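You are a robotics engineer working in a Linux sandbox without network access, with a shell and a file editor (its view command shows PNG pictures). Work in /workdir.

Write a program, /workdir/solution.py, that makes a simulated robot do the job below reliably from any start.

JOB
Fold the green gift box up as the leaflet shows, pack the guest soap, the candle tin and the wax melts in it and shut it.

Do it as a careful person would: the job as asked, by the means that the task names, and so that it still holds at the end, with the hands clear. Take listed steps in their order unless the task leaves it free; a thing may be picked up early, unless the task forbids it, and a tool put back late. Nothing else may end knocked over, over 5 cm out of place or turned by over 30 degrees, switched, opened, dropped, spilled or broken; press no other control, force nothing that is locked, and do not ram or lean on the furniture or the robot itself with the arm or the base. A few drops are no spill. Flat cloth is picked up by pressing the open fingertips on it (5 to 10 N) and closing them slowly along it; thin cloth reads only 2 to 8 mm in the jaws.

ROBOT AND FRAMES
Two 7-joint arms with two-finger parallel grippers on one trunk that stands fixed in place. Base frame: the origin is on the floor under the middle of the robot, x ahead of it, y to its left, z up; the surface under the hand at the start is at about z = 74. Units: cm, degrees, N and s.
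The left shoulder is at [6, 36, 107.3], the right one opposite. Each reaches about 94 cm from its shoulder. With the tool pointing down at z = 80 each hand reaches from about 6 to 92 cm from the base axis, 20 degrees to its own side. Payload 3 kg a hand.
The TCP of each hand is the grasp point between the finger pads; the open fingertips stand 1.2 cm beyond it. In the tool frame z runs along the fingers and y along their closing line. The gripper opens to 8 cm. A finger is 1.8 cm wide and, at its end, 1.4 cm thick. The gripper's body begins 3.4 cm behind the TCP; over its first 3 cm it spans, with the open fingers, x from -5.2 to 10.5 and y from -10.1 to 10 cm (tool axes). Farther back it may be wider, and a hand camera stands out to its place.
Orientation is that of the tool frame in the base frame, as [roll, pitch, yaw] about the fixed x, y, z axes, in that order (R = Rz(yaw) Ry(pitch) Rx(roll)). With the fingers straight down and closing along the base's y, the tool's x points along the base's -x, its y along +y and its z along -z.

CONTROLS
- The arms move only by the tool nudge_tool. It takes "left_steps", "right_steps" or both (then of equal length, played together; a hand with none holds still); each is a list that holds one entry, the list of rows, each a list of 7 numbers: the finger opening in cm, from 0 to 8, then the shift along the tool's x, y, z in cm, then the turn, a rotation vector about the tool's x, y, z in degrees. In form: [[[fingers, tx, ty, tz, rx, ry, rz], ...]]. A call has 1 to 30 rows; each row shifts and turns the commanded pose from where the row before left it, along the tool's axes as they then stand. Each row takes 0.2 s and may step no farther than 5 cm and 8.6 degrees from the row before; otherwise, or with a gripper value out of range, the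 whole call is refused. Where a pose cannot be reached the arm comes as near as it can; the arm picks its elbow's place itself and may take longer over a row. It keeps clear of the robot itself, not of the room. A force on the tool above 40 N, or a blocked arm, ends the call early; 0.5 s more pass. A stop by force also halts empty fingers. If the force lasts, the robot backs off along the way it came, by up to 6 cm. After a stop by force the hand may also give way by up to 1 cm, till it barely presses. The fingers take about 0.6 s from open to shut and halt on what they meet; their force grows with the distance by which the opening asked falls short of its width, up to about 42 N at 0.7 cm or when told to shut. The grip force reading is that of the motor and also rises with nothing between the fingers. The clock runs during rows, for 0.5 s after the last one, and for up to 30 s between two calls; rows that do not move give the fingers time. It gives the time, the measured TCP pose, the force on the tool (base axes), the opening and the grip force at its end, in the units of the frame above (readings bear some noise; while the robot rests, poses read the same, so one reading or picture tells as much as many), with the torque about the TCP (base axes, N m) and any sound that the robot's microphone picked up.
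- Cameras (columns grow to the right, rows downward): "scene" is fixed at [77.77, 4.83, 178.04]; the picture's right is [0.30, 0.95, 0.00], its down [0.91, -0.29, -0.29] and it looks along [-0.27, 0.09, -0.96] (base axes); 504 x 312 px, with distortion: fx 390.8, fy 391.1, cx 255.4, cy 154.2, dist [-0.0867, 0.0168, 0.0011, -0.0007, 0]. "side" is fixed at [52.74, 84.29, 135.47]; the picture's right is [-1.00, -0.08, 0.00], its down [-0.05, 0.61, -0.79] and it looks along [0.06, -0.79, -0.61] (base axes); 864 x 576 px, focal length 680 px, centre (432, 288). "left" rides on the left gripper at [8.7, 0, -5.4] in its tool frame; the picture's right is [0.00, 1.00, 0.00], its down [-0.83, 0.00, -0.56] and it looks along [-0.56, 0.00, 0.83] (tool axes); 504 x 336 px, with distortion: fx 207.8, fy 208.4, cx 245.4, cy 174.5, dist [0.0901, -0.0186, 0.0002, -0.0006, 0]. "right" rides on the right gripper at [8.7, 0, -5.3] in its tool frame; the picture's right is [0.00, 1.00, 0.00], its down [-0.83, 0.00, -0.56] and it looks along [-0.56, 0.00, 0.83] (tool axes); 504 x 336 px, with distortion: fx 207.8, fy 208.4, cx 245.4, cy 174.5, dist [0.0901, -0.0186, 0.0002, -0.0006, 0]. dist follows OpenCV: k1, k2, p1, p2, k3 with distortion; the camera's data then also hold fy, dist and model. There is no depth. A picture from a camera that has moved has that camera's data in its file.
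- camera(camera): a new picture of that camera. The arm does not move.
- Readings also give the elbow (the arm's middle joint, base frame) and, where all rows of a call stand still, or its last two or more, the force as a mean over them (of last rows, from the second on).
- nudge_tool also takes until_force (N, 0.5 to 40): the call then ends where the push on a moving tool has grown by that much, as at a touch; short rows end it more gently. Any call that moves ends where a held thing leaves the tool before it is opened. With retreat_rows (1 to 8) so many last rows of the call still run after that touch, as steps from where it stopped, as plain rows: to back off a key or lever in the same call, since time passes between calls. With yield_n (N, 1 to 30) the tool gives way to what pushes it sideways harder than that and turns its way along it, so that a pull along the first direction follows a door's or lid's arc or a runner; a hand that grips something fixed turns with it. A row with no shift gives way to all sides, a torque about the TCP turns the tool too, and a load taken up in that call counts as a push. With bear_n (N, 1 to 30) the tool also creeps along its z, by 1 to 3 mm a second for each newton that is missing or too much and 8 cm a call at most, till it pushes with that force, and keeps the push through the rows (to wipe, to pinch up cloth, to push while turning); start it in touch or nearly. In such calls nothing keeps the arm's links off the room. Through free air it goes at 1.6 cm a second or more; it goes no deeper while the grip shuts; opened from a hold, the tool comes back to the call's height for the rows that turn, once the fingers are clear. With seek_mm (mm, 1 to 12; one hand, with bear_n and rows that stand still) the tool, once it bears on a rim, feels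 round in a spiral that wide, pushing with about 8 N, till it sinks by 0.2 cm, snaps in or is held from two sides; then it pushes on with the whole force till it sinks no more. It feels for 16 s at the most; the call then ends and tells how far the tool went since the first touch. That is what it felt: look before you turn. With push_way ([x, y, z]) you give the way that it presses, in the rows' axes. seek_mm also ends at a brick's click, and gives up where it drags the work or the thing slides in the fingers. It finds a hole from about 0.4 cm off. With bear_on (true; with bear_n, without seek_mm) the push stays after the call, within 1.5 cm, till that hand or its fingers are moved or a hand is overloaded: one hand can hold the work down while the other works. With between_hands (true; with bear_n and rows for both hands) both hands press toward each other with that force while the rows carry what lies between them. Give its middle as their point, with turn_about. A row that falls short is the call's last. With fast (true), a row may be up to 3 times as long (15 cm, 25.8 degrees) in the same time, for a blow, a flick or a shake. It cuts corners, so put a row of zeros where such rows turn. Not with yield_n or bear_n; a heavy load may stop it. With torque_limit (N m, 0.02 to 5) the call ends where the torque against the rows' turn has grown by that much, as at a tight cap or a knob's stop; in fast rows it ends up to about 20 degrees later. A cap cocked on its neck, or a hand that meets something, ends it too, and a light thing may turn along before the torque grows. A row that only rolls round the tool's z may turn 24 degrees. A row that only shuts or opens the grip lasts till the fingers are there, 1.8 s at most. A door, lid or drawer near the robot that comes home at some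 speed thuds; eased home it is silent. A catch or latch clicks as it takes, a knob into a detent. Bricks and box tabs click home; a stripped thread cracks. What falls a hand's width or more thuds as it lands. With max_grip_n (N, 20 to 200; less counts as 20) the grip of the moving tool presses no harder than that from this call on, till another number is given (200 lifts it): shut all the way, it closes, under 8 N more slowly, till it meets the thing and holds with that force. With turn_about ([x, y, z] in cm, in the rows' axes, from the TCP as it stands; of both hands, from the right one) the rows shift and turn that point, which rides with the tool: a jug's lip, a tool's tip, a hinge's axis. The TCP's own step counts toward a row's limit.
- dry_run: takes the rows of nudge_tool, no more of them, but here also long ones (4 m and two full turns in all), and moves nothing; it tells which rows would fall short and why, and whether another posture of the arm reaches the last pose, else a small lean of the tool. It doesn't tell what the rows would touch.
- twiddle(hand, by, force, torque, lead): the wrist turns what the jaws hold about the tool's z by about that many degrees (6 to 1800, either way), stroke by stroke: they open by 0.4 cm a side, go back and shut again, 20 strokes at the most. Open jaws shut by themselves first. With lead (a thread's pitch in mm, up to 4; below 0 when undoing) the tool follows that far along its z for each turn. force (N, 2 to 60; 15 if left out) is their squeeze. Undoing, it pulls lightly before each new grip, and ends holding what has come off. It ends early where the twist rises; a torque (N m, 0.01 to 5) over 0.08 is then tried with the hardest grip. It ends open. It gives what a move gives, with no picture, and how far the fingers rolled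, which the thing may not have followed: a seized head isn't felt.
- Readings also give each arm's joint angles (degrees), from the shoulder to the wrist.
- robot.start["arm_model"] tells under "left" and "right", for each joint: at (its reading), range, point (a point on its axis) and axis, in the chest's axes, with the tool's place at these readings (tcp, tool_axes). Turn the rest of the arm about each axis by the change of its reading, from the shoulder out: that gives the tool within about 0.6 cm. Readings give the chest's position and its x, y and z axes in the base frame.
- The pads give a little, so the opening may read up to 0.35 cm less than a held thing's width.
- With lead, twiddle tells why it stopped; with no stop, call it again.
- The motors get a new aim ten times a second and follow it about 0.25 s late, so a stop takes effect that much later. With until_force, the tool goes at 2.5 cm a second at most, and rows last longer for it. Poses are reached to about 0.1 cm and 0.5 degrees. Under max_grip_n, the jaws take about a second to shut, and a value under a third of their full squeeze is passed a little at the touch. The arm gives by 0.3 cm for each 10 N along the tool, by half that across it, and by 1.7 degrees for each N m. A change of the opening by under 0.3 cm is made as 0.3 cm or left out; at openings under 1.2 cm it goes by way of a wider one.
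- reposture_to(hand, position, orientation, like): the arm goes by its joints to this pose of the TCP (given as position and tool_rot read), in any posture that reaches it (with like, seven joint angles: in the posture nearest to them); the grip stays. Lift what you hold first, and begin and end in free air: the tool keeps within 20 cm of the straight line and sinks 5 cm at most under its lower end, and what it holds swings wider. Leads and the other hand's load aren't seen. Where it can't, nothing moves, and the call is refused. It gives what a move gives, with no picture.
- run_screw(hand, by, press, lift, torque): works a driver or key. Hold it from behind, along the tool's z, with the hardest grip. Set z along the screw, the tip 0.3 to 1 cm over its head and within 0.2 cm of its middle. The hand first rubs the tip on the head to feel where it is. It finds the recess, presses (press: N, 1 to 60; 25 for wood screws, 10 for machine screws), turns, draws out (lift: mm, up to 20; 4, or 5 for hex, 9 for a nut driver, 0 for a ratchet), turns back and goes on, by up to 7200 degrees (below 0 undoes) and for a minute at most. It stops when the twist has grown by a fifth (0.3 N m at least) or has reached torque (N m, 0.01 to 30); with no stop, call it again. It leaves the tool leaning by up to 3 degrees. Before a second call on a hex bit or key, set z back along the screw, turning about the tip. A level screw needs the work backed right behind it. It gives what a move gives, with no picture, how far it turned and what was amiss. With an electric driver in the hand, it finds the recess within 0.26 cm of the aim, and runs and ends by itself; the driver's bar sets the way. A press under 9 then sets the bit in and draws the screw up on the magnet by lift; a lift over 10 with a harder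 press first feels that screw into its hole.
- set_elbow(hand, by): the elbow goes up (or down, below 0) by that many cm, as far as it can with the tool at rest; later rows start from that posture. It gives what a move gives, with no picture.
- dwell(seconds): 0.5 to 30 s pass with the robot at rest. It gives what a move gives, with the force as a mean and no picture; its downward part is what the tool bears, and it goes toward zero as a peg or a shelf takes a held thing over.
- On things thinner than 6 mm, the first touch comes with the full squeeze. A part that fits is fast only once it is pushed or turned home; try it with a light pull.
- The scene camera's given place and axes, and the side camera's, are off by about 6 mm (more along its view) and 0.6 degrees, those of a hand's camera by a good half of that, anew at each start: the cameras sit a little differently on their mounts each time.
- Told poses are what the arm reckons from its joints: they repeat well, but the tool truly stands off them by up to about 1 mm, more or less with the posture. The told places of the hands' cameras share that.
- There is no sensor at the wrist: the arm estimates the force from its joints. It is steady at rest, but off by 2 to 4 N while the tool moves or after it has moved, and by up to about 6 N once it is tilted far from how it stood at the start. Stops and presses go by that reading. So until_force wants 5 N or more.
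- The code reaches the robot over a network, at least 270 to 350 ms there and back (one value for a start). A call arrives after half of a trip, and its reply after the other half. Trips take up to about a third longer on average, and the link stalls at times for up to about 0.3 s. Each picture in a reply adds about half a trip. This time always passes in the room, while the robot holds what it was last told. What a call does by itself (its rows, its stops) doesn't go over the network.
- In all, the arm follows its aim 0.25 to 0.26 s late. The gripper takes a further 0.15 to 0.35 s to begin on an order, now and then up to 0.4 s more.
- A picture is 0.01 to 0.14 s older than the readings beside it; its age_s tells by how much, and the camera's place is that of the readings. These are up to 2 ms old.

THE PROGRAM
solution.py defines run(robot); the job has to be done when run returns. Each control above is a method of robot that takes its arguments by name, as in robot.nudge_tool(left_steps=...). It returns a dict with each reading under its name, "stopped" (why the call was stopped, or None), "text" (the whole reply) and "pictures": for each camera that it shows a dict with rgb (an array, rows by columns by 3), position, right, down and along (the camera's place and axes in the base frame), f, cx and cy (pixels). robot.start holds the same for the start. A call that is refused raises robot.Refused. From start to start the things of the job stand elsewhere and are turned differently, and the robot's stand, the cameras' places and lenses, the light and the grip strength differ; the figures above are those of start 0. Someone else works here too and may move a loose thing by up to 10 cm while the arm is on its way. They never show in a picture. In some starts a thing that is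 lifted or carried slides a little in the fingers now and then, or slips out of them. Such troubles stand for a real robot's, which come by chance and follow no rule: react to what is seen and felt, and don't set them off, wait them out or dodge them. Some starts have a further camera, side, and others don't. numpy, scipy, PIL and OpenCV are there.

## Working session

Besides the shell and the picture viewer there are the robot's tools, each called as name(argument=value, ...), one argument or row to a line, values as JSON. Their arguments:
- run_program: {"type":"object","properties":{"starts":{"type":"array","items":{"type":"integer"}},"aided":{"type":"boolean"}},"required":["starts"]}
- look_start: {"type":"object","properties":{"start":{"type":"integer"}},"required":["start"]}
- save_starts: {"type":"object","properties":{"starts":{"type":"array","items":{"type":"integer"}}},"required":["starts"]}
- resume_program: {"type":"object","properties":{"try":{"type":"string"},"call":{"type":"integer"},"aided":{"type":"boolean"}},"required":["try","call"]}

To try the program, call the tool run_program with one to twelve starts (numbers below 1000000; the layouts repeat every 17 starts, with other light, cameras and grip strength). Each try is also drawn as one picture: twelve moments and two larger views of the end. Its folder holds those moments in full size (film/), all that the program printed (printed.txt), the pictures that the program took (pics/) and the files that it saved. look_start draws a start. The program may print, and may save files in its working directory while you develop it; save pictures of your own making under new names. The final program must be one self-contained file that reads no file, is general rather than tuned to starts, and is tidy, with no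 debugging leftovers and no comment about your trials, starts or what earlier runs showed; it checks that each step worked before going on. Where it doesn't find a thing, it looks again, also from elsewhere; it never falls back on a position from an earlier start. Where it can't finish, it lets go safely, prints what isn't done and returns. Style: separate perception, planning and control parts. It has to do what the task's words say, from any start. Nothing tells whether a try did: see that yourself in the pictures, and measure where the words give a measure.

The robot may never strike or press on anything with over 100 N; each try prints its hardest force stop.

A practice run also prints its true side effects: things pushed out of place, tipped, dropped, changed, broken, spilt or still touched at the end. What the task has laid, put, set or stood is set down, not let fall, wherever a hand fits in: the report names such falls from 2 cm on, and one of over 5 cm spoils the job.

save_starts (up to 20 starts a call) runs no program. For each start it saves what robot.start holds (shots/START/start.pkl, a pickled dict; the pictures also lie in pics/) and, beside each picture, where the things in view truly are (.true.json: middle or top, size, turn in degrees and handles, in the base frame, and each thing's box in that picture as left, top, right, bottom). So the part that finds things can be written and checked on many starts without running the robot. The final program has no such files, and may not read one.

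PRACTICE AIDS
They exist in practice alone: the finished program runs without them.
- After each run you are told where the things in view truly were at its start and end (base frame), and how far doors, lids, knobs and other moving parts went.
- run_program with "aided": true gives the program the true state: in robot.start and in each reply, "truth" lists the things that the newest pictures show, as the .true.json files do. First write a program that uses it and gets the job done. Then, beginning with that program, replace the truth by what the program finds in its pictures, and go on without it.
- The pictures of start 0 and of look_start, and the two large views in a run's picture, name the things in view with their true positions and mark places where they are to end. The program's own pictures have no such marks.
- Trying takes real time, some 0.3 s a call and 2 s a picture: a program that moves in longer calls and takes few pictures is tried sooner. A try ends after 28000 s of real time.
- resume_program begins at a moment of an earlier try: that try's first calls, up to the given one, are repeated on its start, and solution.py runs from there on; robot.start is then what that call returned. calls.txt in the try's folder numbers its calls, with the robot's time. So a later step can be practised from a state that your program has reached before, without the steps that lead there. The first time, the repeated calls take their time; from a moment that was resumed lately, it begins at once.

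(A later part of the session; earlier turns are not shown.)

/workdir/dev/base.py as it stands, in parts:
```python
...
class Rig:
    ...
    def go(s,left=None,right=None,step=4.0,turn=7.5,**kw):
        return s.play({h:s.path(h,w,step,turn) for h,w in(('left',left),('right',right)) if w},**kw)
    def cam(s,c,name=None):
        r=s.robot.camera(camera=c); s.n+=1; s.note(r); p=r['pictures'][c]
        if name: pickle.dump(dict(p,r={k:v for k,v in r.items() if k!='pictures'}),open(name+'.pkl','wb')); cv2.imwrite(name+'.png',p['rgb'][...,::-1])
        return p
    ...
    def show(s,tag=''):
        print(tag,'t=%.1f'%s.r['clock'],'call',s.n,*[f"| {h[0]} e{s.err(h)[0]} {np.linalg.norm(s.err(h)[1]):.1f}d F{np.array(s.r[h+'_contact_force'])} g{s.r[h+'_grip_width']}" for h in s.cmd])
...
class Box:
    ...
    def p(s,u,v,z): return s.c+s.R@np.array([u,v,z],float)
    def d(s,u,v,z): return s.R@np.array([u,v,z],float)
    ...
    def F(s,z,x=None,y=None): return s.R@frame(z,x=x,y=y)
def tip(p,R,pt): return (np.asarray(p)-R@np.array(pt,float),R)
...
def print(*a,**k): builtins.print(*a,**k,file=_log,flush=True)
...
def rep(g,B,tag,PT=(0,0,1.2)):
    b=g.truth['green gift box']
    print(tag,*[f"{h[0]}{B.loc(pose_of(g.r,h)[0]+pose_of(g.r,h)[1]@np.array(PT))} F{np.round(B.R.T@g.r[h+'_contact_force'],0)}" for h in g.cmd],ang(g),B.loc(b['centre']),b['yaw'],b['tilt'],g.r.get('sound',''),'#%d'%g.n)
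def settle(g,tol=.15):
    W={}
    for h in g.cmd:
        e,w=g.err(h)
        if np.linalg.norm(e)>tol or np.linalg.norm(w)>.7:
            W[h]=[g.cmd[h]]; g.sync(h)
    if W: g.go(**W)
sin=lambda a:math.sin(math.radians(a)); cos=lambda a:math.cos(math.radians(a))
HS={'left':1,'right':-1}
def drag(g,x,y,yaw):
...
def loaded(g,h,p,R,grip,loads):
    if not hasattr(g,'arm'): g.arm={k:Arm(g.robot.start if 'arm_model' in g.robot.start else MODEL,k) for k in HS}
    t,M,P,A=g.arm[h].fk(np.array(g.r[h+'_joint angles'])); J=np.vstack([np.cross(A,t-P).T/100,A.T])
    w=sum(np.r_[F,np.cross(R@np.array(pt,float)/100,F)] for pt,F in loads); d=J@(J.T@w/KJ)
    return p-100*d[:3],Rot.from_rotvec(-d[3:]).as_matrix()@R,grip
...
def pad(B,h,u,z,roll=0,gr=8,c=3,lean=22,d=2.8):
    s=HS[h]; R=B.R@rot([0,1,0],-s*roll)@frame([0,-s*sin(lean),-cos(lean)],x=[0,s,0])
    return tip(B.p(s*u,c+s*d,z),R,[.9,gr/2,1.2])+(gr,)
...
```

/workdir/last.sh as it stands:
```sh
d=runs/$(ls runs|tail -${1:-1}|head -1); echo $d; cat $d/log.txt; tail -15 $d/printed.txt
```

```bash
cd /workdir; for r in 025 029 038 039; do echo "=== $r"; awk '/^def run\(robot\)/{f=1} f' runs/${r}_start6/solution.py; echo; cat runs/${r}_start6/log.txt | cut -c1-220; done
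```

```text
=== 025
def run(robot):
    g=Rig(robot); B=Box(g); G=3.4; PO=[.9,G/2,1.2]
    def P(h,u,z,H=0,V=0):
        s=HS[h]; return loaded(g,h,*pad(B,h,u,z,0,G,lean=25),[(PO,B.d(s*H,0,V))])
    both=lambda *W,**k:g.go(**{h:[P(h,*w) for w in W] for h in HS},**k)
    def rp(t): rep(g,B,t,PO)
    def A(a,on=1,out=0):
        M=on*(24+.22*a)
        if a<=90: return (8.15+5*cos(a)+.15*sin(a)+out,.15+5*sin(a)-.15*cos(a)-np.interp(a,[15,45],[.5,.8]),M/5/max(sin(a),.5),2*on)
        return (8.15+4.2*cos(a)+(.15+out)*sin(a),.15+4.2*sin(a)-(.15+out)*cos(a),M/4.2*sin(a),-M/4.2*cos(a))
    both((14.2,3.5)); both(A(17,0,1)); settle(g); both(A(17,0)); rp('in'); now=17
    for top in (70,100,120,140,155,170):
        both(*[A(a,min(1,(a-now)/25)) for a in list(np.arange(now+4,top-2,5))+[top]],step=1); rp(top)
        if top==170: g.cam('side','s1')
        lo=.6*(top-17)-12
        both(*[A(a,max(0,(a-lo-12)/(top-lo-12))) for a in np.arange(top-4,lo,-6)],step=1); rp('   rel')
        now=g.truth['left side']['now']
    g.n+=1;g.note(robot.dwell(seconds=20)); rp('')
    both((11,9)); g.cam('side','s2')

in l[13.07  5.9   0.93] F[ 0. -0.  1.] r[-12.99   0.13   0.94] F[-3.  1.  0.] {'left side': 14.3, 'right side': 13.3} [0.  0.1 0.1] 1.0 0  #3
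70 l[9.7  5.85 3.74] F[ 3. -0.  1.] r[-9.62  0.01  4.06] F[-5.  1.  2.] {'left side': 76.9, 'right side': 69.0} [-0.2 -0.1  0.1] 3.0 0  #4
   rel l[12.78  5.87  1.42] F[-1. -0.  2.] r[-12.8    0.17   1.41] F[1. 1. 0.] {'left side': 37.1, 'right side': 33.0} [0.  0.  0.2] 2.0 0  #5
100 l[7.19 5.78 4.07] F[ 2. -1.  4.] r[-7.13  0.    4.42] F[-4.  0. -0.] {'left side': 109.4, 'right side': 99.0, 'back wall': 0.5} [-0.3  -0.19  0.4 ] 4.0 2  #6
   rel l[11.92  5.87  2.56] F[-1. -0.  2.] r[-11.99   0.17   2.58] F[1. 0. 0.] {'left side': 54.9, 'right side': 49.4} [-0.01 -0.5   0.2 ] 5.0 0  #7
120 l[5.6  5.74 3.51] F[4. 1. 4.] r[-5.74 -0.01  3.94] F[-4.  1.  2.] {'left side': 122.8, 'right side': 121.7} [ 0.29 -0.61  0.1 ] 10.0 0  #8
   rel l[11.46  5.84  3.04] F[-2. -1.  2.] r[-11.44   0.16   3.02] F[-0.  2.  1.] {'left side': 62.6, 'right side': 61.4} [ 0.49 -0.81  0.2 ] 9.0 0  #9
140 l[4.61 5.76 2.79] F[ 5. -2.  8.] r[-4.82  0.07  3.1 ] F[-4.  3.  7.] {'left side': 137.3, 'right side': 137.3, 'right back ear': -2.0, 'left back ear': -2.1, 'left front ear': -2.0, 'right front ear': -2.0} [ 0.69 -0
   rel l[10.43  5.86  3.71] F[-1. -1.  2.] r[-10.45   0.14   3.75] F[ 1.  2. -1.] {'left side': 72.0, 'right side': 71.5, 'right back ear': -1.1, 'left back ear': -1.1, 'left front ear': -1.2, 'right front ear': -1.1} [ 
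155 l[4.37 5.73 2.54] F[ 9. -3. 20.] r[-4.49  0.06  2.78] F[-10.   1.  21.] {'left side': 142.0, 'right side': 141.5, 'right back ear': -7.7, 'left back ear': -8.4, 'left front ear': -8.3, 'right front ear': -7.6} [ 0.99
   rel l[9.66 5.89 4.11] F[-1. -1.  1.] r[-9.77  0.15  4.09] F[ 1.  2. -0.] {'left side': 78.8, 'right side': 78.5, 'right back ear': -0.7, 'left back ear': -1.3, 'left front ear': -1.0, 'right front ear': -0.8} [ 0.98 -
STOP stopped in row 19 (right hand): the force on the tool passed its limit at 43 N (the readings are from after th
170 l[4.56 5.81 2.57] F[2. 0. 6.] r[-4.3   0.09  2.8 ] F[-3. -3.  6.] {'left side': 142.8, 'right side': 140.1, 'right back ear': -9.3, 'left back ear': -14.1, 'left front ear': -13.9, 'right front ear': -9.1} [ 1.29 -0.
   rel l[8.82 5.73 3.99] F[-1. -0.  2.] r[-8.97  0.26  3.94] F[-0.  2. -2.] {'left side': 85.6, 'right side': 82.7, 'right back ear': -2.8, 'left back ear': -6.8, 'left front ear': -6.6, 'right front ear': -2.7} [ 0.99 -
 l[8.81 5.73 3.98] F[-1. -0.  2.] r[-8.96  0.27  3.94] F[-0.  2. -2.] {'left side': 85.5, 'right side': 82.6, 'right back ear': -2.8, 'left back ear': -6.8, 'left front ear': -6.6, 'right front ear': -2.7} [ 0.99 -0.72  
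=== 029
def run(robot):
    g=Rig(robot); B=Box(g); h='right'
    up(g,'left',7); hold(g,B,'left',9,22); rep(g,B,'held')
    G=6.0; PT=[0,-G/2,1.2]
    def P(v,z,L,H=0,V=0):
        R=B.F([0,sin(L),-cos(L)],x=[-1,0,0]); return loaded(g,h,*tip(B.p(0,v,z),R,PT),G,[(PT,B.d(0,-H,-V))])
    def rp(t): rep(g,B,t,PT)
    g.go(right=[P(-23,12,4),P(-20,8,4),P(-20,1,4)]); settle(g)
    g.go(right=[P(-20,.08,4,0,-4),P(-19.1,.08,4,0,-4),P(-19.1,.08,4,16,-3)],step=.3); rp('sq')
    def A(a,F=17):
        c=min(a/2,14); b=a-c; T=min(5,a*.18)
        v=-13.65-.66*cos(b)-4.79*cos(a); z=.12+.66*sin(b)+4.79*sin(a)
        return P(v,z,4,F*cos(a)+T*sin(a),-F*sin(a)+T*cos(a))
    for a in range(0,60,12):
        g.go(right=[A(a+k) for k in (3,6,9,12)]); rp(a+12)
    g.cam('side','s1')
    g.go(right=[P(-20,5,4)],step=.5); rp('rel')
    g.go(right=[P(-20,.7,14),P(-18.3,.7,14)],step=1); rp('under')
    for v,z,L in ((-17.3,1.4,18),(-16,2.8,22),(-14.5,4.3,22),(-13,5.5,22),(-11,6.8,22),(-9,7.5,22),(-7.5,7.5,22)):
        g.go(right=[P(v,z,L)],step=.5); rp((v,z))
    g.cam('side','s2')
    g.go(right=[P(-15,7.5,22)],step=1); rp('rel')

held l[0.03 9.03 0.31] F[-6.  7. 21.] r[ -0.   -24.52  12.8 ] F[ 1.  1. -2.] LBE=81 LFE=88 LS=81 RBE=86 RS=80 [-0.03 -0.09  0.1 ] 19.0 0  #5
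sq l[0.06 6.   0.31] F[-5.  7. 21.] r[ -0.16 -19.06   0.14] F[ -1. -13.   4.] LBE=81 LFE=88 LS=81 RBE=86 RFE=87 RS=80 [-0.03 -0.09  0.1 ] 19.0 0  #7
12 l[0.08 6.1  0.31] F[-4.  9. 21.] r[ -0.09 -18.86   1.16] F[  1. -15.   0.] FW=2 IW=3 LBE=81 LFE=88 LS=81 RBE=86 RFE=87 RS=80 WT=3 [0.  0.  0.1] 19.0 0  #8
24 l[0.09 6.11 0.31] F[-4.  9. 21.] r[ -0.1  -18.51   2.27] F[ -0. -14.   3.] IW=13 LBE=81 LFE=88 LS=81 RBE=86 RFE=87 RS=80 WT=12 [0.  0.  0.1] 19.0 0  #9
36 l[0.09 6.11 0.31] F[-4.  8. 21.] r[ -0.07 -17.92   3.3 ] F[  1. -12.   4.] IW=23 LBE=81 LFE=88 LS=81 RBE=86 RFE=87 RS=80 WT=15 [0.  0.  0.1] 19.0 0  #10
48 l[0.09 6.11 0.31] F[-4.  8. 21.] r[ -0.11 -17.12   4.1 ] F[ 4. -8.  7.] IW=37 LBE=81 LFE=88 LS=81 RBE=86 RFE=87 RS=80 WT=15 [0.  0.  0.1] 19.0 0  #11
60 l[0.09 6.11 0.31] F[-4.  8. 21.] r[ -0.23 -16.21   4.71] F[ 2. -5.  4.] IW=49 LBE=81 LFE=88 LS=81 RBE=86 RFE=87 RS=80 WT=15 [0.  0.  0.1] 19.0 0  #12
rel l[0.09 6.1  0.31] F[-4.  8. 21.] r[ -0.03 -19.9    4.99] F[ 1.  1. -0.] IW=21 LBE=81 LFE=88 LS=81 RBE=86 RFE=87 RS=80 WT=2 [0.  0.  0.1] 19.0 0  #14
under l[0.1  6.08 0.31] F[-4.  8. 20.] r[  0.05 -18.39   0.65] F[ 0. -3.  1.] IW=22 LBE=81 LFE=88 LS=81 RBE=86 RFE=87 RS=80 WT=3 [0.  0.  0.1] 19.0 0  #15
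(-17.3, 1.4) l[0.1  6.08 0.31] F[-4.  8. 21.] r[ -0.03 -17.27   1.36] F[ 1. -0. -0.] FW=4 IW=27 LBE=81 LFE=88 LS=81 RBE=86 RFE=87 RS=80 WT=5 [0.  0.  0.1] 19.0 0  #16
(-16, 2.8) l[0.1  6.07 0.31] F[-4.  7. 21.] r[ -0.02 -16.02   2.74] F[ 3. -1. -1.] FW=11 IW=33 LBE=81 LFE=88 LS=81 RBE=86 RFE=87 RS=80 WT=9 [0.  0.  0.1] 19.0 0  #17
(-14.5, 4.3) l[0.11 6.07 0.32] F[-4.  7. 20.] r[ -0.   -14.65   4.24] F[-0. -4. -1.] FW=20 IW=41 LBE=81 LFE=88 LS=81 RBE=86 RFE=87 RS=80 WT=12 [0.  0.  0.1] 19.0 0  #18
(-13, 5.5) l[0.11 6.07 0.31] F[-4.  7. 20.] r[  0.07 -13.17   5.64] F[-1. -3.  1.] FW=35 IW=45 LBE=81 LFE=88 LS=81 RBE=86 RFE=87 RS=80 WT=14 [0.  0.  0.1] 19.0 0  #19
(-11, 6.8) l[0.11 6.07 0.32] F[-4.  7. 20.] r[  0.04 -11.1    6.9 ] F[-0. -2.  1.] FW=56 IW=42 LBE=81 LFE=88 LS=81 RBE=86 RFE=87 RS=80 WT=13 [0.  0.  0.1] 19.0 0  #20
(-9, 7.5) l[0.11 6.07 0.31] F[-4.  6. 23.] r[-0.   -9.02  7.48] F[1. 0. 0.] FW=77 IW=32 LBE=81 LFE=88 LS=81 RBE=86 RFE=87 RS=80 WT=9 [0.  0.  0.1] 19.0 0  #21
(-7.5, 7.5) l[0.12 6.07 0.32] F[-4.  7. 23.] r[ 0.01 -8.01  7.53] F[ -2. -12.   3.] FW=86 IW=30 LBE=81 LFE=89 LS=81 RBE=86 RFE=89 RS=80 WT=8 [0.  0.  0.1] 19.0 0  #22
rel l[0.12 6.07 0.31] F[-4.  6. 23.] r[ -0.   -15.01   7.49] F[ 1.  1. -1.] FW=43 IW=23 LBE=81 LFE=88 LS=81 RBE=86 RFE=87 RS=80 WT=4 [0.  0.  0.1] 19.0 0  #24
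=== 038
def run(robot):
    g=Rig(robot); B=Box(g); h='right'
    up(g,'left',9); R=B.F([0,-sin(12),-cos(12)],x=[0,1,0])
    g.go(left=[tip(B.p(0,8.8,9),R,[0,0,1.2]),tip(B.p(0,8.8,6.3),R,[0,0,1.2])]); settle(g)
    for z,G in ((5.5,8),(5.2,7.5),(4.9,7),(4.5,7)):
        g.go(left=[tip(B.p(0,8.8,z),R,[0,0,1.2])+(G,)],step=.2); rep(g,B,z)
    g.play({'left':still(g,'left',6)},bear_n=15,push_way=(R.T@DOWN).tolist(),bear_on=True); rep(g,B,'held'); g.cam('side','s0')
    def P(v,z,L,G=5.3):
        R=B.F([0,sin(L),-cos(L)],x=[-1,0,0]); return tip(B.p(0,v,z),R,[0,G/2,1.2])+(G,)
    def rp(t): rep(g,B,t,[0,g.grip[h]/2,1.2]); 
    g.go(right=[P(-17,12,12),P(-17.5,7.2,12)]); settle(g)
    for w in ((-10,7.5,12),(-8,7.6,12),(-6.3,7.3,12),(-5.2,6.4,12),(-4.5,5.3,12),(-4.4,4.5,12),(-4.9,3.2,10,4.2),(-5.8,2.3,6,3.1),(-6.8,1.7,2,2.05),(-7.4,1.7,0,1.45),(-7.84,1.7,0,.96),(-8.32,1.7,0,0)):
        r=g.go(right=[P(*w)],step=.6,until_force=22); rp(w); print('     ',g.r['right_grip_width'],g.r['right_grip_force'])
        if w[0]==-4.4: g.cam('side','s1')
        if r['stopped']: break
    g.go(right=[P(-6.3,1.7,0,4)]*3); rp('open'); g.go(right=[P(-4.3,1.7,0,8)]*3); rp('open'); g.cam('side','s2'); g.cam('right','r2')

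5.5 l[0.09 8.79 5.49] F[ 0. -0.  5.] r[  0.   -12.21   8.57] F[ 1. -0.  1.] FW=43 IW=23 LBE=81 LFE=88 LS=81 RBE=85 RFE=87 RS=80 WT=4 [0.  0.  0.1] 19.0 0  #4
5.2 l[0.09 8.76 5.33] F[0. 1. 9.] r[  0.   -12.21   8.58] F[ 1. -0.  1.] FW=43 IW=23 LBE=81 LFE=88 LS=84 RBE=85 RFE=87 RS=83 WT=4 [0.  0.  0.1] 19.0 0  #5
4.9 l[0.12 8.75 5.18] F[ 0.  0. 12.] r[ -0.01 -12.19   8.58] F[ 1. -0.  1.] FW=43 IW=23 LBE=82 LFE=88 LS=87 RBE=85 RFE=87 RS=85 WT=4 [0.  0.  0.1] 19.0 0  #6
4.5 l[0.16 8.72 5.08] F[ 1.  1. 18.] r[ -0.02 -12.2    8.59] F[ 1. -0.  1.] FW=43 IW=23 LBE=82 LFE=88 LS=88 RBE=85 RFE=87 RS=85 WT=4 [0.  0.  0.1] 19.0 0  #7
held l[0.13 8.72 5.12] F[ 1.  1. 15.] r[ -0.01 -12.2    8.58] F[ 1. -0.  1.] FW=43 IW=23 LBE=82 LFE=88 LS=88 RBE=85 RFE=87 RS=85 WT=4 [0.  0.  0.1] 19.0 0  #8
(-10, 7.5, 12) l[2.77 8.72 5.13] F[ 1.  0. 15.] r[  0.03 -10.04   7.47] F[-1. -1.  3.] FW=80 IW=29 LBE=82 LFE=89 LS=88 RBE=85 RFE=88 RS=85 WT=7 [0.  0.  0.1] 19.0 0  #11
      5.25 0.0
(-8, 7.6, 12) l[2.77 8.78 5.12] F[ 0.  2. 15.] r[ 0.01 -8.12  7.5 ] F[-2. -5.  0.] BW=1 FW=90 IW=35 LBE=82 LFE=90 LS=88 RBE=86 RFE=90 RS=85 WT=12 [0.  0.  0.4] 19.0 1  #12
      5.22 0.0
(-6.3, 7.3, 12) l[2.77 8.69 5.12] F[ 1.  0. 15.] r[ 0.11 -6.49  7.32] F[-1. -4.  2.] BW=1 FW=91 IW=47 LBE=84 LFE=95 LS=88 RBE=88 RFE=94 RS=85 WT=19 [0.  0.  0.4] 19.0 1  #13
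      5.18 0.1
(-5.2, 6.4, 12) l[2.79 8.69 5.13] F[ 1. -1. 15.] r[ 0.12 -5.25  6.44] F[ 0. -3.  5.] FW=91 IW=52 LBE=82 LFE=95 LS=88 RBE=87 RFE=94 RS=86 WT=28 [0.  0.  0.1] 19.0 0  #14
      5.22 0.1
(-4.5, 5.3, 12) l[2.78 8.71 5.13] F[ 1. -1. 14.] r[ 0.12 -4.48  5.35] F[ 0. -0.  3.] FW=91 IW=55 LBE=82 LFE=95 LS=88 RBE=86 RFE=94 RS=86 WT=43 [0.  0.  0.1] 19.0 0  #15
      5.25 0.0
(-4.4, 4.5, 12) l[2.78 8.72 5.13] F[ 0. -1. 14.] r[ 0.12 -4.31  4.52] F[1. 1. 4.] FW=91 IW=55 LBE=82 LFE=94 LS=88 RBE=86 RFE=93 RS=86 WT=52 [0.  0.  0.1] 19.0 0  #16
      5.28 0.4
(-4.9, 3.2, 10, 4.2) l[2.2  8.73 5.14] F[-1.  0. 15.] r[ 0.1  -4.77  3.24] F[1. 2. 3.] FW=90 IW=66 LBE=82 LFE=90 LS=88 RBE=86 RFE=93 RS=86 WT=61 [0.  0.  0.1] 19.0 0  #18
      4.19 0.2
(-5.8, 2.3, 6, 3.1) l[1.62 8.74 5.11] F[-1. -1. 15.] r[ 0.1  -5.69  2.39] F[2. 2. 6.] FW=89 IW=83 LBE=82 LFE=90 LS=88 RBE=86 RFE=91 RS=87 WT=62 [0.  0.  0.1] 19.0 0  #19
      3.14 2.3
STOP stopped in row 2 (right hand): the held thing left the tool; the commanded pose is now the measured one
(-6.8, 1.7, 2, 2.05) l[1.11 8.77 5.08] F[ 0.  0. 14.] r[ 0.03 -6.77  1.82] F[3. 1. 5.] FW=89 IW=101 LBE=82 LFE=90 LS=88 RBE=86 RFE=90 RS=87 WT=63 [0.  0.  0.1] 19.0 0  #21
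      1.95 1.7
(-7.4, 1.7, 0, 1.45) l[0.82 8.76 5.06] F[ 0. -0. 14.] r[ 0.03 -7.44  1.72] F[ 1. -1.  2.] FW=90 IW=110 LBE=82 LFE=90 LS=88 RBE=86 RFE=90 RS=88 WT=64 [0.  0.  0.2] 19.0 0  #22
      1.25 3.9
(-7.84, 1.7, 0, 0.96) l[0.64 8.72 5.01] F[ 2. -0. 15.] r[ 0.04 -7.82  1.76] F[2. 2. 2.] FW=90 IW=117 LBE=82 LFE=90 LS=89 RBE=86 RFE=90 RS=88 WT=63 [0.  0.  0.2] 19.0 0  #23
      0.9 11.3
(-8.32, 1.7, 0, 0) l[0.15 8.7  5.  ] F[ 2. -1. 14.] r[-0.   -8.29  1.72] F[0. 2. 1.] FW=90 IW=118 LBE=82 LFE=90 LS=90 RBE=86 RFE=90 RS=88 WT=62 [-0.09  0.03  0.2 ] 19.0 0  #24
      0.9 35.2
open l[2.14 8.71 5.01] F[ 2. -1. 14.] r[-0.01 -6.27  1.75] F[1. 3. 2.] FW=88 IW=103 LBE=82 LFE=90 LS=90 RBE=86 RFE=89 RS=88 WT=54 [-0.09  0.03  0.1 ] 19.0 0  #25
open l[4.13 8.71 5.02] F[ 2. -0. 14.] r[ 0.04 -4.29  1.71] F[1. 1. 1.] FW=59 IW=73 LBE=82 LFE=88 LS=90 RBE=86 RFE=87 RS=88 WT=36 [-0.09  0.03  0.1 ] 19.0 0  #26
=== 039
def run(robot):
    g=Rig(robot); B=Box(g); h='right'
    def P(v,z,L,G,pt):
        R=B.F([0,sin(L),-cos(L)],x=[-1,0,0]); return tip(B.p(0,v,z),R,pt)+(G,)
    def Q(z,G,V=0): return loaded(g,h,*P(-8.32,z,0,G,[0,0,1.2]),[([0,0,-3.4],B.d(0,0,V))])
    g.go(right=[Q(1.7,1.4)]*3+[Q(1.7,1.1)]*3); rep(g,B,'loose'); print('     ',g.r['right_grip_width'],g.r['right_grip_force'])
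    for z,V in ((1,0),(.9,10),(.8,18),(.7,25),(.6,30),(.5,33)):
        r=g.go(right=[Q(z,1.1,V)],step=.15); rep(g,B,(z,V)); print('     ',g.r['right_grip_width'],g.r['right_grip_force'])
        if r['stopped']: break
    g.go(right=[g.cmd[h]+(0,)]*4); rep(g,B,'shut')
    g.go(right=[Q(1.3,4)]*3); rep(g,B,'open'); g.go(right=[Q(1.3,8)]*3); rep(g,B,'open'); g.cam('side','s2'); g.cam('right','r2')

loose l[0.14 8.71 5.01] F[ 2. -1. 14.] r[-0.05 -8.29  1.67] F[0. 4. 1.] FW=90 IW=116 LBE=81 LFE=90 LS=90 RBE=85 RFE=90 RS=88 WT=60 [-0.13 -0.06  0.1 ] 19.0 0  #1
      1.12 1.2
(1, 0) l[0.13 8.72 5.01] F[ 1. -1. 14.] r[-0.02 -8.37  1.01] F[1. 3. 3.] FW=90 IW=118 LBE=80 LFE=90 LS=90 RBE=85 RFE=90 RS=88 WT=60 [-0.13 -0.06  0.1 ] 19.0 0  #2
      1.09 1.2
(0.9, 10) l[0.12 8.71 5.01] F[ 1. -1. 14.] r[-0.06 -8.38  1.01] F[5. 4. 8.] FW=90 IW=117 LBE=80 LFE=90 LS=90 RBE=85 RFE=90 RS=88 WT=60 [-0.13 -0.06  0.1 ] 19.0 0  #3
      1.09 1.0
(0.8, 18) l[0.11 8.71 5.01] F[ 1. -1. 14.] r[-0.16 -8.37  0.94] F[ 8.  4. 12.] FW=90 IW=111 LBE=80 LFE=90 LS=90 RBE=84 RFE=90 RS=88 WT=67 [-0.13 -0.06  0.1 ] 19.0 0  #4
      1.09 1.0
(0.7, 25) l[0.12 8.71 4.99] F[-0.  0. 16.] r[-0.18 -8.36  0.92] F[ 6.  3. 18.] FW=90 IW=109 LBE=80 LFE=90 LS=90 RBE=84 RFE=90 RS=89 WT=70 [-0.16 -0.16  0.1 ] 19.0 0  #5
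      1.09 0.1
(0.6, 30) l[0.12 8.71 4.99] F[-0.  1. 16.] r[-0.19 -8.36  0.92] F[10.  4. 21.] FW=90 IW=109 LBE=80 LFE=90 LS=90 RBE=84 RFE=90 RS=89 WT=70 [-0.16 -0.16  0.1 ] 19.0 0  #6
      1.09 0.9
(0.5, 33) l[0.12 8.71 4.99] F[-0. -0. 16.] r[-0.18 -8.37  0.92] F[10.  5. 25.] FW=90 IW=109 LBE=80 LFE=90 LS=90 RBE=84 RFE=90 RS=89 WT=70 [-0.16 -0.16  0.1 ] 19.0 0  #7
      1.09 0.0
shut l[0.13 8.74 4.98] F[ 0. -1. 14.] r[-0.26 -8.47  0.9 ] F[ 8.  4. 25.] FW=90 IW=107 LBE=79 LFE=90 LS=90 RBE=83 RFE=90 RS=89 WT=73 [-0.16 -0.16  0.1 ] 19.0 0  #8
open l[0.09 8.75 4.96] F[-0. -0. 15.] r[-0.02 -8.4   1.29] F[1. 1. 0.] FW=90 IW=107 LBE=79 LFE=90 LS=91 RBE=83 RFE=90 RS=89 WT=72 [-0.16 -0.16  0.1 ] 19.0 0  #9
open l[0.09 8.75 4.96] F[-0. -0. 15.] r[-0.03 -8.39  1.31] F[1. 1. 0.] FW=90 IW=108 LBE=79 LFE=90 LS=91 RBE=83 RFE=90 RS=89 WT=71 [-0.16 -0.16  0.1 ] 19.0 0  #10
```

View /workdir/start0/pics/000_scene.png

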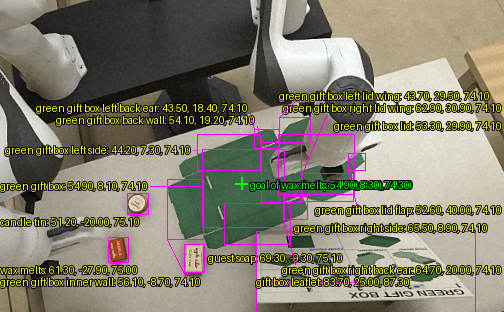

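View /workdir/start0/pics/000_side.png

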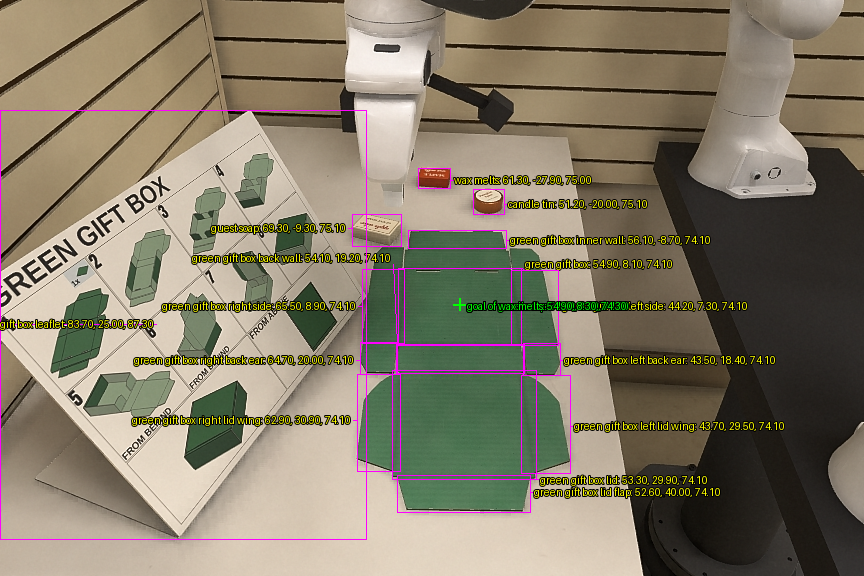

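```bash
cd /workdir; grep -il click runs/*/calls.txt runs/*/printed.txt runs/*/log.txt 2>/dev/null; cat runs/042_start6/log.txt | cut -c1-200; sed -n '120,135p' runs/038_start6/calls.txt | cut -c1-200
cat > dev/e4.py <<'E'
def run(robot):
    g=Rig(robot); B=Box(g); h='right'
    def P(v,z,L,G,pt,u=0):
        R=B.F([0,sin(L),-cos(L)],x=[-1,0,0]); return tip(B.p(u,v,z),R,pt)+(G,)
    def Q(z,G,V=0): return P(-8.83,z-V*.03,0,G,[0,-G/2,1.2],V*.012)
    def rp(t): rep(g,B,t); print('     ',g.r['right_grip_width'],g.r['right_grip_force'])
    g.go(right=[Q(2,4),Q(1.2,3.6)],step=.5); rp('')
    for z,V in ((.9,10),(.8,18),(.7,25),(.6,28)):
        r=g.go(right=[Q(z,3.6,V)],step=.15); rp((z,V))
    g.go(right=[Q(1.4,3.6)],step=.3); rp('lift')
    for G in (3,2.4,1.8,1.3,0):
        r=g.go(right=[Q(1.4,G) if G else Q(1.4,.96)[:2]+(0,)]*2,step=.15); rp(G)
    g.go(right=[Q(1.4,1.3)]*3); rp('loosen')
    for z,V in ((.9,10),(.8,18),(.7,25),(.6,28)):
        r=g.go(right=[Q(z,1.3,V)],step=.15); rp((z,V))
    g.go(right=[Q(1.3,1.3),P(-8.3,1.3,0,4,[0,0,1.2])]); rep(g,B,'open');  g.go(right=[P(-8.3,1.3,0,8,[0,0,1.2])]*2); rep(g,B,'open')
E
cat dev/base.py dev/e4.py > solution.py
```

```text
 l[0.09 8.73 5.13] F[-1.  0. 15.] r[-0.05 -7.1   1.1 ] F[1. 4. 3.] FW=88 IW=86 LBE=82 LFE=89 LS=88 RBE=86 RFE=89 RS=86 WT=59 [0.  0.  0.1] 19.0 0  #1
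      3.65 1.2
(0.9, 10) l[0.09 8.72 5.13] F[ 0. -1. 14.] r[ 0.03 -7.19  0.99] F[-8.  2. 14.] FW=88 IW=86 LBE=82 LFE=89 LS=88 RBE=86 RFE=89 RS=87 WT=61 [0.  0.  0.1] 19.0 0  #2
      3.65 0.6
(0.8, 18) l[0.08 8.75 5.12] F[ 0. -1. 14.] r[ 0.06 -7.13  0.88] F[-10.   3.  20.] FW=88 IW=75 LBE=81 LFE=89 LS=88 RBE=86 RFE=90 RS=88 WT=72 [0.  0.  0.1] 19.0 0  #3
      3.62 1.2
(0.7, 25) l[0.12 8.76 5.06] F[ 1. -0. 15.] r[ 0.09 -7.12  0.79] F[-12.   3.  25.] FW=88 IW=64 LBE=81 LFE=89 LS=89 RBE=86 RFE=89 RS=88 WT=83 [0.  0.  0.1] 19.0 0  #4
      3.65 1.3
STOP stopped in row 3 (right hand): the force on the tool passed its limit at 40 N (the readings are from after the
3 l[0.17 8.78 5.1 ] F[ 1. -1.  4.] r[ 0.14 -7.37  0.76] F[-2.  2.  2.] FW=88 IW=71 LBE=81 LFE=90 LS=90 RBE=86 RFE=90 RS=89 WT=86 [0.03 0.09 0.1 ] 19.0 0  #5
      3.04 0.7
2.4 l[0.15 8.77 5.1 ] F[-0. -1.  3.] r[ 0.2  -7.4   0.74] F[-1.  5.  8.] FW=89 IW=76 LBE=81 LFE=90 LS=90 RBE=86 RFE=90 RS=89 WT=87 [0.07 0.19 0.1 ] 19.0 0  #6
      2.43 2.6
1.8 l[0.13 8.77 5.07] F[-0. -1.  2.] r[ 0.2  -7.76  0.79] F[-0.  5.  8.] FW=89 IW=83 LBE=79 LFE=90 LS=90 RBE=86 RFE=90 RS=89 WT=83 [ 0.09 -0.03  0.1 ] 19.0 0  #7
      2.11 15.9
1.3 l[0.14 8.77 5.05] F[-0. -1.  2.] r[ 0.22 -8.06  0.82] F[-1.  4.  8.] FW=89 IW=86 LBE=79 LFE=90 LS=90 RBE=86 RFE=90 RS=89 WT=81 [ 0.12 -0.25  0.2 ] 19.0 0  #8
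      1.98 30.5
0 l[0.15 8.77 5.05] F[-0. -1.  2.] r[ 0.25 -8.56  0.83] F[-1.  3.  9.] FW=89 IW=90 LBE=79 LFE=90 LS=90 RBE=86 RFE=90 RS=89 WT=78 [ 0.18 -0.7   0.2 ] 19.0 0  #9
      1.86 26.3
loosen l[0.16 8.77 5.07] F[-0. -1.  2.] r[ 0.3  -8.25  0.85] F[-0. -2. 10.] FW=89 IW=94 LBE=80 LFE=90 LS=89 RBE=86 RFE=90 RS=88 WT=76 [ 0.31 -0.32  0.1 ] 19.0 0  #10
      1.73 22.3
press l[0.14 8.77 5.11] F[ 0. -1.  3.] r[ 0.46 -8.19  0.87] F[-7. -3. 25.] FW=89 IW=95 LBE=80 LFE=90 LS=89 RBE=86 RFE=90 RS=88 WT=75 [ 0.35 -0.22  0.1 ] 19.0 0  #11
      1.66 20.3
open l[0.15 8.76 5.05] F[-0. -1.  2.] r[ 0.01 -8.27  1.26] F[0. 1. 0.] FW=86 IW=76 LBE=81 LFE=89 LS=88 RBE=85 RFE=89 RS=88 WT=64 [ 0.08 -1.3   0.2 ] 19.0 0  #12
open l[ 0.17 24.83 18.69] F[-1. -1.  1.] r[ -0.03 -20.    11.91] F[ 0.  2. -1.] BW=-2 FW=86 IW=78 LBE=81 LFE=89 LS=88 L=-1? RBE=85 RFE=89 RS=88 WT=60 [ -0.04 -13.63   9.2 ] 19.0 11  #15
120 260.7 s nudge_tool
121 262.2 s nudge_tool
122 263.6 s nudge_tool
123 265.1 s nudge_tool
124 266.3 s nudge_tool
125 266.7 s camera
126 268.1 s nudge_tool
127 269.4 s nudge_tool
128 271.2 s nudge_tool
129 272.2 s nudge_tool
130 273.9 s nudge_tool
131 274.9 s nudge_tool
132 276.3 s nudge_tool
133 278.2 s nudge_tool
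134 280.0 s nudge_tool
135 280.3 s camera
```

resume_program(
  try="038_start6",
  call=126,
  aided=true,
)

```text
start 6: the program ran to its end; ended at 300 s after 19 calls; force stops 0; side effects: gift set right back ear is still touched; gift set left back ear is still touched; picture: runs/043_start6/film.png
truly, at the start (base frame, cm): green gift box middle [58.0, -5.0, 74.1], turned -2.0 degrees; guest soap middle [44.0, -22.3, 75.1], turned -26.0 degrees; green gift box inside top [58.0, -4.8, 74.3], turned -2.0 degrees; candle tin middle [64.4, -35.8, 75.1], turned -15.0 degrees; wax melts middle [46.7, -32.6, 75.0], turned 111.0 degrees; green gift box back wall middle [58.5, 6.2, 74.1], turned to -0.0 degrees (shut 90.0, open 0.0); green gift box right back ear middle [69.1, 5.7, 74.1], turned to 0.0 degrees (shut 90.0, open 0.0); green gift box right side middle [68.7, -5.4, 74.1], turned to -0.0 degrees (shut 90.0, open 0.0); green gift box lid middle [58.9, 16.8, 74.1], turned to 0.0 degrees (shut 90.0, open 0.0); green gift box left back ear middle [47.8, 6.6, 74.1], turned to 0.0 degrees (shut 90.0, open 0.0); green gift box right lid wing middle [68.6, 16.7, 74.1], turned to 0.0 degrees (shut 90.0, open 0.0); green gift box left side middle [47.4, -4.5, 74.1], turned to -0.0 degrees (shut 90.0, open 0.0); green gift box left lid wing middle [49.3, 17.6, 74.1], turned to 0.0 degrees (shut 90.0, open 0.0); green gift box front wall middle [57.5, -16.2, 74.1], turned to -0.0 degrees (shut 90.0, open 0.0); gift box leaflet middle [89.5, 11.9, 87.3], turned -103.0 degrees; green gift box right front ear middle [68.2, -16.7, 74.1], turned to -0.0 degrees (shut 90.0, open 0.0)
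truly, at the end (base frame, cm): green gift box middle [50.3, 3.5, 74.1], turned 19.0 degrees; guest soap middle [43.9, -22.3, 75.1], turned -25.0 degrees; green gift box inside top [50.2, 3.7, 74.3], turned 19.0 degrees; candle tin middle [64.4, -35.8, 75.1], turned -15.0 degrees; wax melts middle [46.7, -32.6, 75.0], turned 111.0 degrees; green gift box inner wall middle [52.9, -4.0, 76.8], turned to 97.6 degrees (shut 90.0, open 0.0); green gift box front wall middle [53.1, -4.6, 76.7], turned to 89.5 degrees (shut 90.0, open 0.0); green gift box wall top middle [53.0, -4.3, 79.2], turned to 81.5 degrees (shut 90.0, open 0.0); green gift box left front ear middle [48.1, -6.0, 76.6], turned to 89.6 degrees (shut 90.0, open 0.0); green gift box right front ear middle [58.0, -2.6, 76.7], turned to 89.6 degrees (shut 90.0, open 0.0); green gift box right back ear middle [52.5, 13.4, 76.7], turned to 84.8 degrees (shut 90.0, open 0.0); green gift box back wall middle [46.6, 14.1, 74.1], turned to 0.0 degrees (shut 90.0, open 0.0); green gift box left back ear middle [42.3, 10.1, 76.6], turned to 79.9 degrees (shut 90.0, open 0.0); green gift box left side middle [42.6, 0.9, 76.7], turned to 90.8 degrees (shut 90.0, open 0.0); green gift box right side middle [58.0, 6.3, 76.7], turned to 89.0 degrees (shut 90.0, open 0.0); green gift box lid middle [43.1, 24.1, 74.2], turned to -0.0 degrees (shut 90.0, open 0.0)
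truly, parts that move: green gift box back wall turns from 90 (shut) to 0 (open) degrees: -0 at the start, -0 to 1.3 on the way, 0 at the end; green gift box right back ear turns from 90 (shut) to 0 (open) degrees: 0 at the start, 0 to 86.2 on the way, 84.8 at the end; green gift box right side turns from 90 (shut) to 0 (open) degrees: -0 at the start, -0 to 89 on the way, 89 at the end; green gift box lid turns from 90 (shut) to 0 (open) degrees: 0 at the start, 0 to 0 on the way, -0 at the end; green gift box left back ear turns from 90 (shut) to 0 (open) degrees: 0 at the start, 0 to 82 on the way, 79.9 at the end; green gift box right lid wing turns from 90 (shut) to 0 (open) degrees: 0 at the start, 0 to 0 on the way, 0 at the end; green gift box left side turns from 90 (shut) to 0 (open) degrees: -0 at the start, -0 to 90.8 on the way, 90.8 at the end; green gift box left lid wing turns from 90 (shut) to 0 (open) degrees: 0 at the start, 0 to 0 on the way, 0 at the end
```

```bash
cd /workdir; sh last.sh | cut -c1-200
```

```text
runs/043_start6
 l[0.09 8.74 5.12] F[-1.  0. 15.] r[-0.06 -7.11  1.17] F[1. 2. 4.] FW=88 IW=87 LBE=82 LFE=89 LS=88 RBE=86 RFE=89 RS=87 WT=60 [0.  0.  0.1] 19.0 0  #1
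      3.49 1.9
(0.9, 10) l[0.09 8.74 5.13] F[-0.  0. 15.] r[ 0.02 -7.14  1.  ] F[-6.  1. 14.] FW=88 IW=86 LBE=82 LFE=89 LS=88 RBE=86 RFE=89 RS=87 WT=61 [0.  0.  0.1] 19.0 0  #2
      3.49 1.4
(0.8, 18) l[0.08 8.75 5.12] F[-0. -0. 14.] r[ 0.04 -7.13  0.95] F[-10.  -0.  21.] FW=88 IW=82 LBE=81 LFE=89 LS=88 RBE=86 RFE=89 RS=87 WT=66 [0.  0.  0.1] 19.0 0  #3
      3.52 2.5
(0.7, 25) l[0.09 8.76 5.11] F[ 1. -0. 14.] r[ 0.14 -7.12  0.87] F[-15.  -1.  29.] FW=88 IW=74 LBE=81 LFE=89 LS=88 RBE=86 RFE=89 RS=88 WT=74 [0.  0.  0.1] 19.0 0  #4
      3.58 5.1
(0.6, 28) l[0.12 8.75 5.06] F[ 1. -0. 15.] r[ 0.17 -7.11  0.82] F[-16.  -1.  31.] FW=88 IW=69 LBE=81 LFE=89 LS=88 RBE=86 RFE=89 RS=88 WT=79 [0.  0.  0.1] 19.0 0  #5
      3.58 5.8
lift l[0.16 8.79 5.01] F[ 1.  2. 15.] r[-0.13 -7.2   1.29] F[ 1.  3. -0.] BW=1 FW=87 IW=75 LBE=81 LFE=89 LS=89 RBE=85 RFE=89 RS=88 WT=72 [-0.03 -0.09  0.3 ] 19.0 1  #6
      3.49 1.5
3 l[0.13 8.74 5.02] F[ 1.  0. 14.] r[-0.09 -7.6   1.34] F[0. 1. 1.] BW=1 FW=88 IW=84 LBE=80 LFE=90 LS=89 RBE=84 RFE=89 RS=88 WT=72 [-0.07 -0.19  0.3 ] 19.0 1  #7
      2.88 1.1
2.4 l[0.13 8.72 5.03] F[ 1. -0. 14.] r[-0.11 -7.78  1.33] F[-0.  3.  0.] BW=1 FW=88 IW=87 LBE=81 LFE=90 LS=90 RBE=85 RFE=89 RS=88 WT=74 [-0.07 -0.19  0.2 ] 19.0 1  #8
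      2.5 1.1
1.8 l[0.12 8.71 5.02] F[ 1. -0. 14.] r[-0.1  -8.08  1.32] F[2. 3. 1.] BW=1 FW=89 IW=93 LBE=80 LFE=90 LS=90 RBE=84 RFE=90 RS=88 WT=75 [-0.07 -0.19  0.2 ] 19.0 1  #9
      1.82 0.9
STOP stopped in row 3 (right hand): the held thing left the tool; the commanded pose is now the measured one
1.3 l[0.12 8.7  4.97] F[ 1.  0. 15.] r[-0.04 -8.34  1.34] F[ 0. -4.  1.] FW=90 IW=106 LBE=78 LFE=90 LS=90 RBE=83 RFE=90 RS=89 WT=73 [-0.1  -0.28  0.2 ] 19.0 0  #11
      1.38 2.2
0 l[0.12 8.73 4.97] F[ 0.  1. 16.] r[ 0.01 -8.44  1.38] F[ 0. -3.  1.] FW=90 IW=106 LBE=80 LFE=90 LS=91 RBE=84 RFE=90 RS=89 WT=74 [-0.07 -0.19  0.2 ] 19.0 0  #12
      0.93 34.2
loosen l[0.12 8.68 4.96] F[ 0.  0. 16.] r[ 0.07 -8.22  1.41] F[ 1. -3.  0.] FW=90 IW=106 LBE=80 LFE=90 LS=91 RBE=84 RFE=90 RS=89 WT=73 [-0.07 -0.19  0.2 ] 19.0 0  #13
      1.38 1.2
(0.9, 10) l[0.13 8.69 4.96] F[ 0.  1. 16.] r[ 0.18 -8.23  0.87] F[-2. -3.  5.] FW=90 IW=105 LBE=80 LFE=90 LS=91 RBE=84 RFE=90 RS=89 WT=74 [-0.07 -0.19  0.1 ] 19.0 0  #14
      1.38 2.3
(0.8, 18) l[0.12 8.69 4.96] F[ 1.  1. 15.] r[ 0.25 -8.22  0.79] F[-6. -4. 13.] FW=90 IW=99 LBE=80 LFE=90 LS=91 RBE=84 RFE=90 RS=89 WT=80 [-0.07 -0.19  0.1 ] 19.0 0  #15
      1.44 3.6
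   SOUND heard: click, click
   extra {'heard': 'click, click'}
(0.7, 25) l[0.12 8.71 4.97] F[ 1.  1. 15.] r[ 0.3  -8.19  0.78] F[-11.  -4.  20.] FW=90 IW=99 LBE=80 LFE=90 LS=91 RBE=84 RFE=90 RS=89 WT=80 [-0.03 -0.09  0.1 ] 19.0 0  #16
      1.44 3.7
(0.6, 28) l[0.12 8.71 4.97] F[ 1.  1. 15.] r[ 0.32 -8.18  0.78] F[-12.  -3.  24.] FW=90 IW=98 LBE=80 LFE=90 LS=91 RBE=84 RFE=90 RS=89 WT=81 [-0.03 -0.09  0.1 ] 19.0 0  #17
      1.44 3.0
open l[0.11 8.67 4.97] F[-1.  0. 14.] r[ 0.05 -8.25  1.31] F[0. 2. 0.] FW=90 IW=98 LBE=80 LFE=90 LS=91 RBE=85 RFE=90 RS=89 WT=82 [-0.07 -0.19  0.1 ] 19.0 0  #18
open l[0.11 8.67 4.97] F[-1.  0. 14.] r[ 0.03 -8.26  1.32] F[0. 2. 0.] FW=90 IW=98 LBE=80 LFE=90 LS=91 RBE=85 RFE=90 RS=89 WT=82 [-0.07 -0.19  0.1 ] 19.0 0  #19
```

```bash
cd /workdir; cat > dev/sk.py <<'E'
def scoop_pair(g,B,hu,w,c,d=2.3):
    e=hu+w; PO=[.9,4,1.2]; PI=[.9,-5.15,1.2]
    def P(h,u,z,roll,H=0,V=0,N=0):
        s=HS[h]; return loaded(g,h,*pad(B,h,u,z,roll,c=c,d=d),[(PO,B.d(s*H,0,V)),(PI,B.d(0,0,N))])
    both=lambda *W,**k:g.go(**{h:[P(h,*w) for w in W] for h in HS},**k)
    both((e+.85,9,-4)); settle(g); both((e+.85,1,-4)); settle(g); g.show()
    both((e+.85,.03,-4,0,4),(e,.03,-4,0,4),(e,.03,-4,8,4),step=.3)
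    both((e,.03,-1.7,8,3,3),(e,.03,-1.7,20,2,6),step=.3,turn=1); rep(g,B,'sq',PO)
    def A(a,F=20):
        M=min(1.9*a,24+.22*a); m=math.degrees(math.asin(M/5/F)); z=.18+w*sin(a)-.15*cos(a)
        return (hu+w*cos(a)+.15*sin(a),z,math.degrees(math.asin((z-.33)/9.15)),F*cos(a-m),F*sin(a-m),6)
    both(*[A(a) for a in range(2,44,2)]); rep(g,B,'42',PO)
    both((e+.85,3,10),step=.5); rep(g,B,'rel',PO)
def bend_pair(g,B,hu,w,c,tops,d=2.1):
    G=3.4; PO=[.9,G/2,1.2]; r=w-.8
    def P(h,u,z,H=0,V=0):
        s=HS[h]; return loaded(g,h,*pad(B,h,u,z,0,G,c=c,d=d,lean=25),[(PO,B.d(s*H,0,V))])
    both=lambda *W,**k:g.go(**{h:[P(h,*w) for w in W] for h in HS},**k)
    def A(a,on=1,out=0):
        M=on*(24+.1*a)
        if a<=90: return (hu+w*cos(a)+.15*sin(a)+out,.15+w*sin(a)-.15*cos(a)-np.interp(a,[15,45],[.5,.8]),M/w/max(sin(a),.5),2*on)
        return (hu+r*cos(a)+(.15+out)*sin(a),.15+r*sin(a)-(.15+out)*cos(a),M/r*sin(a),-M/r*cos(a))
    both((hu+w+1.05,3.5)); both(A(17,0,1)); settle(g); both(A(17,0)); now=17
    for top in tops:
        both(*[A(a,min(1,(a-now)/25)) for a in list(np.arange(now+4,top-2,6))+[top]],step=1); rep(g,B,top,PO)
        now=70
        both(*[A(a,max(0,(a-now-12)/(top-now-12))) for a in np.arange(top-4,now,-8)],step=1); rep(g,B,'   rel',PO)
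    both((hu+2,9))
E
cat > dev/e4.py <<'E'
def run(robot):
    g=Rig(robot); drag(g,49,6,0); B=Box(g); rep(g,B,'dragged')
    g.go(left=[pad(B,'left',13,14,c=28)],right=[pad(B,'right',13,14,c=15)])
    scoop_pair(g,B,7.71,4.19,23.3); g.cam('side','s1'); B=Box(g)
    bend_pair(g,B,7.71,4.19,23.3,(150,160,168,176)); g.cam('side','s2')
E
cat dev/base.py dev/sk.py dev/e4.py > solution.py
```

```text
(no output)
```

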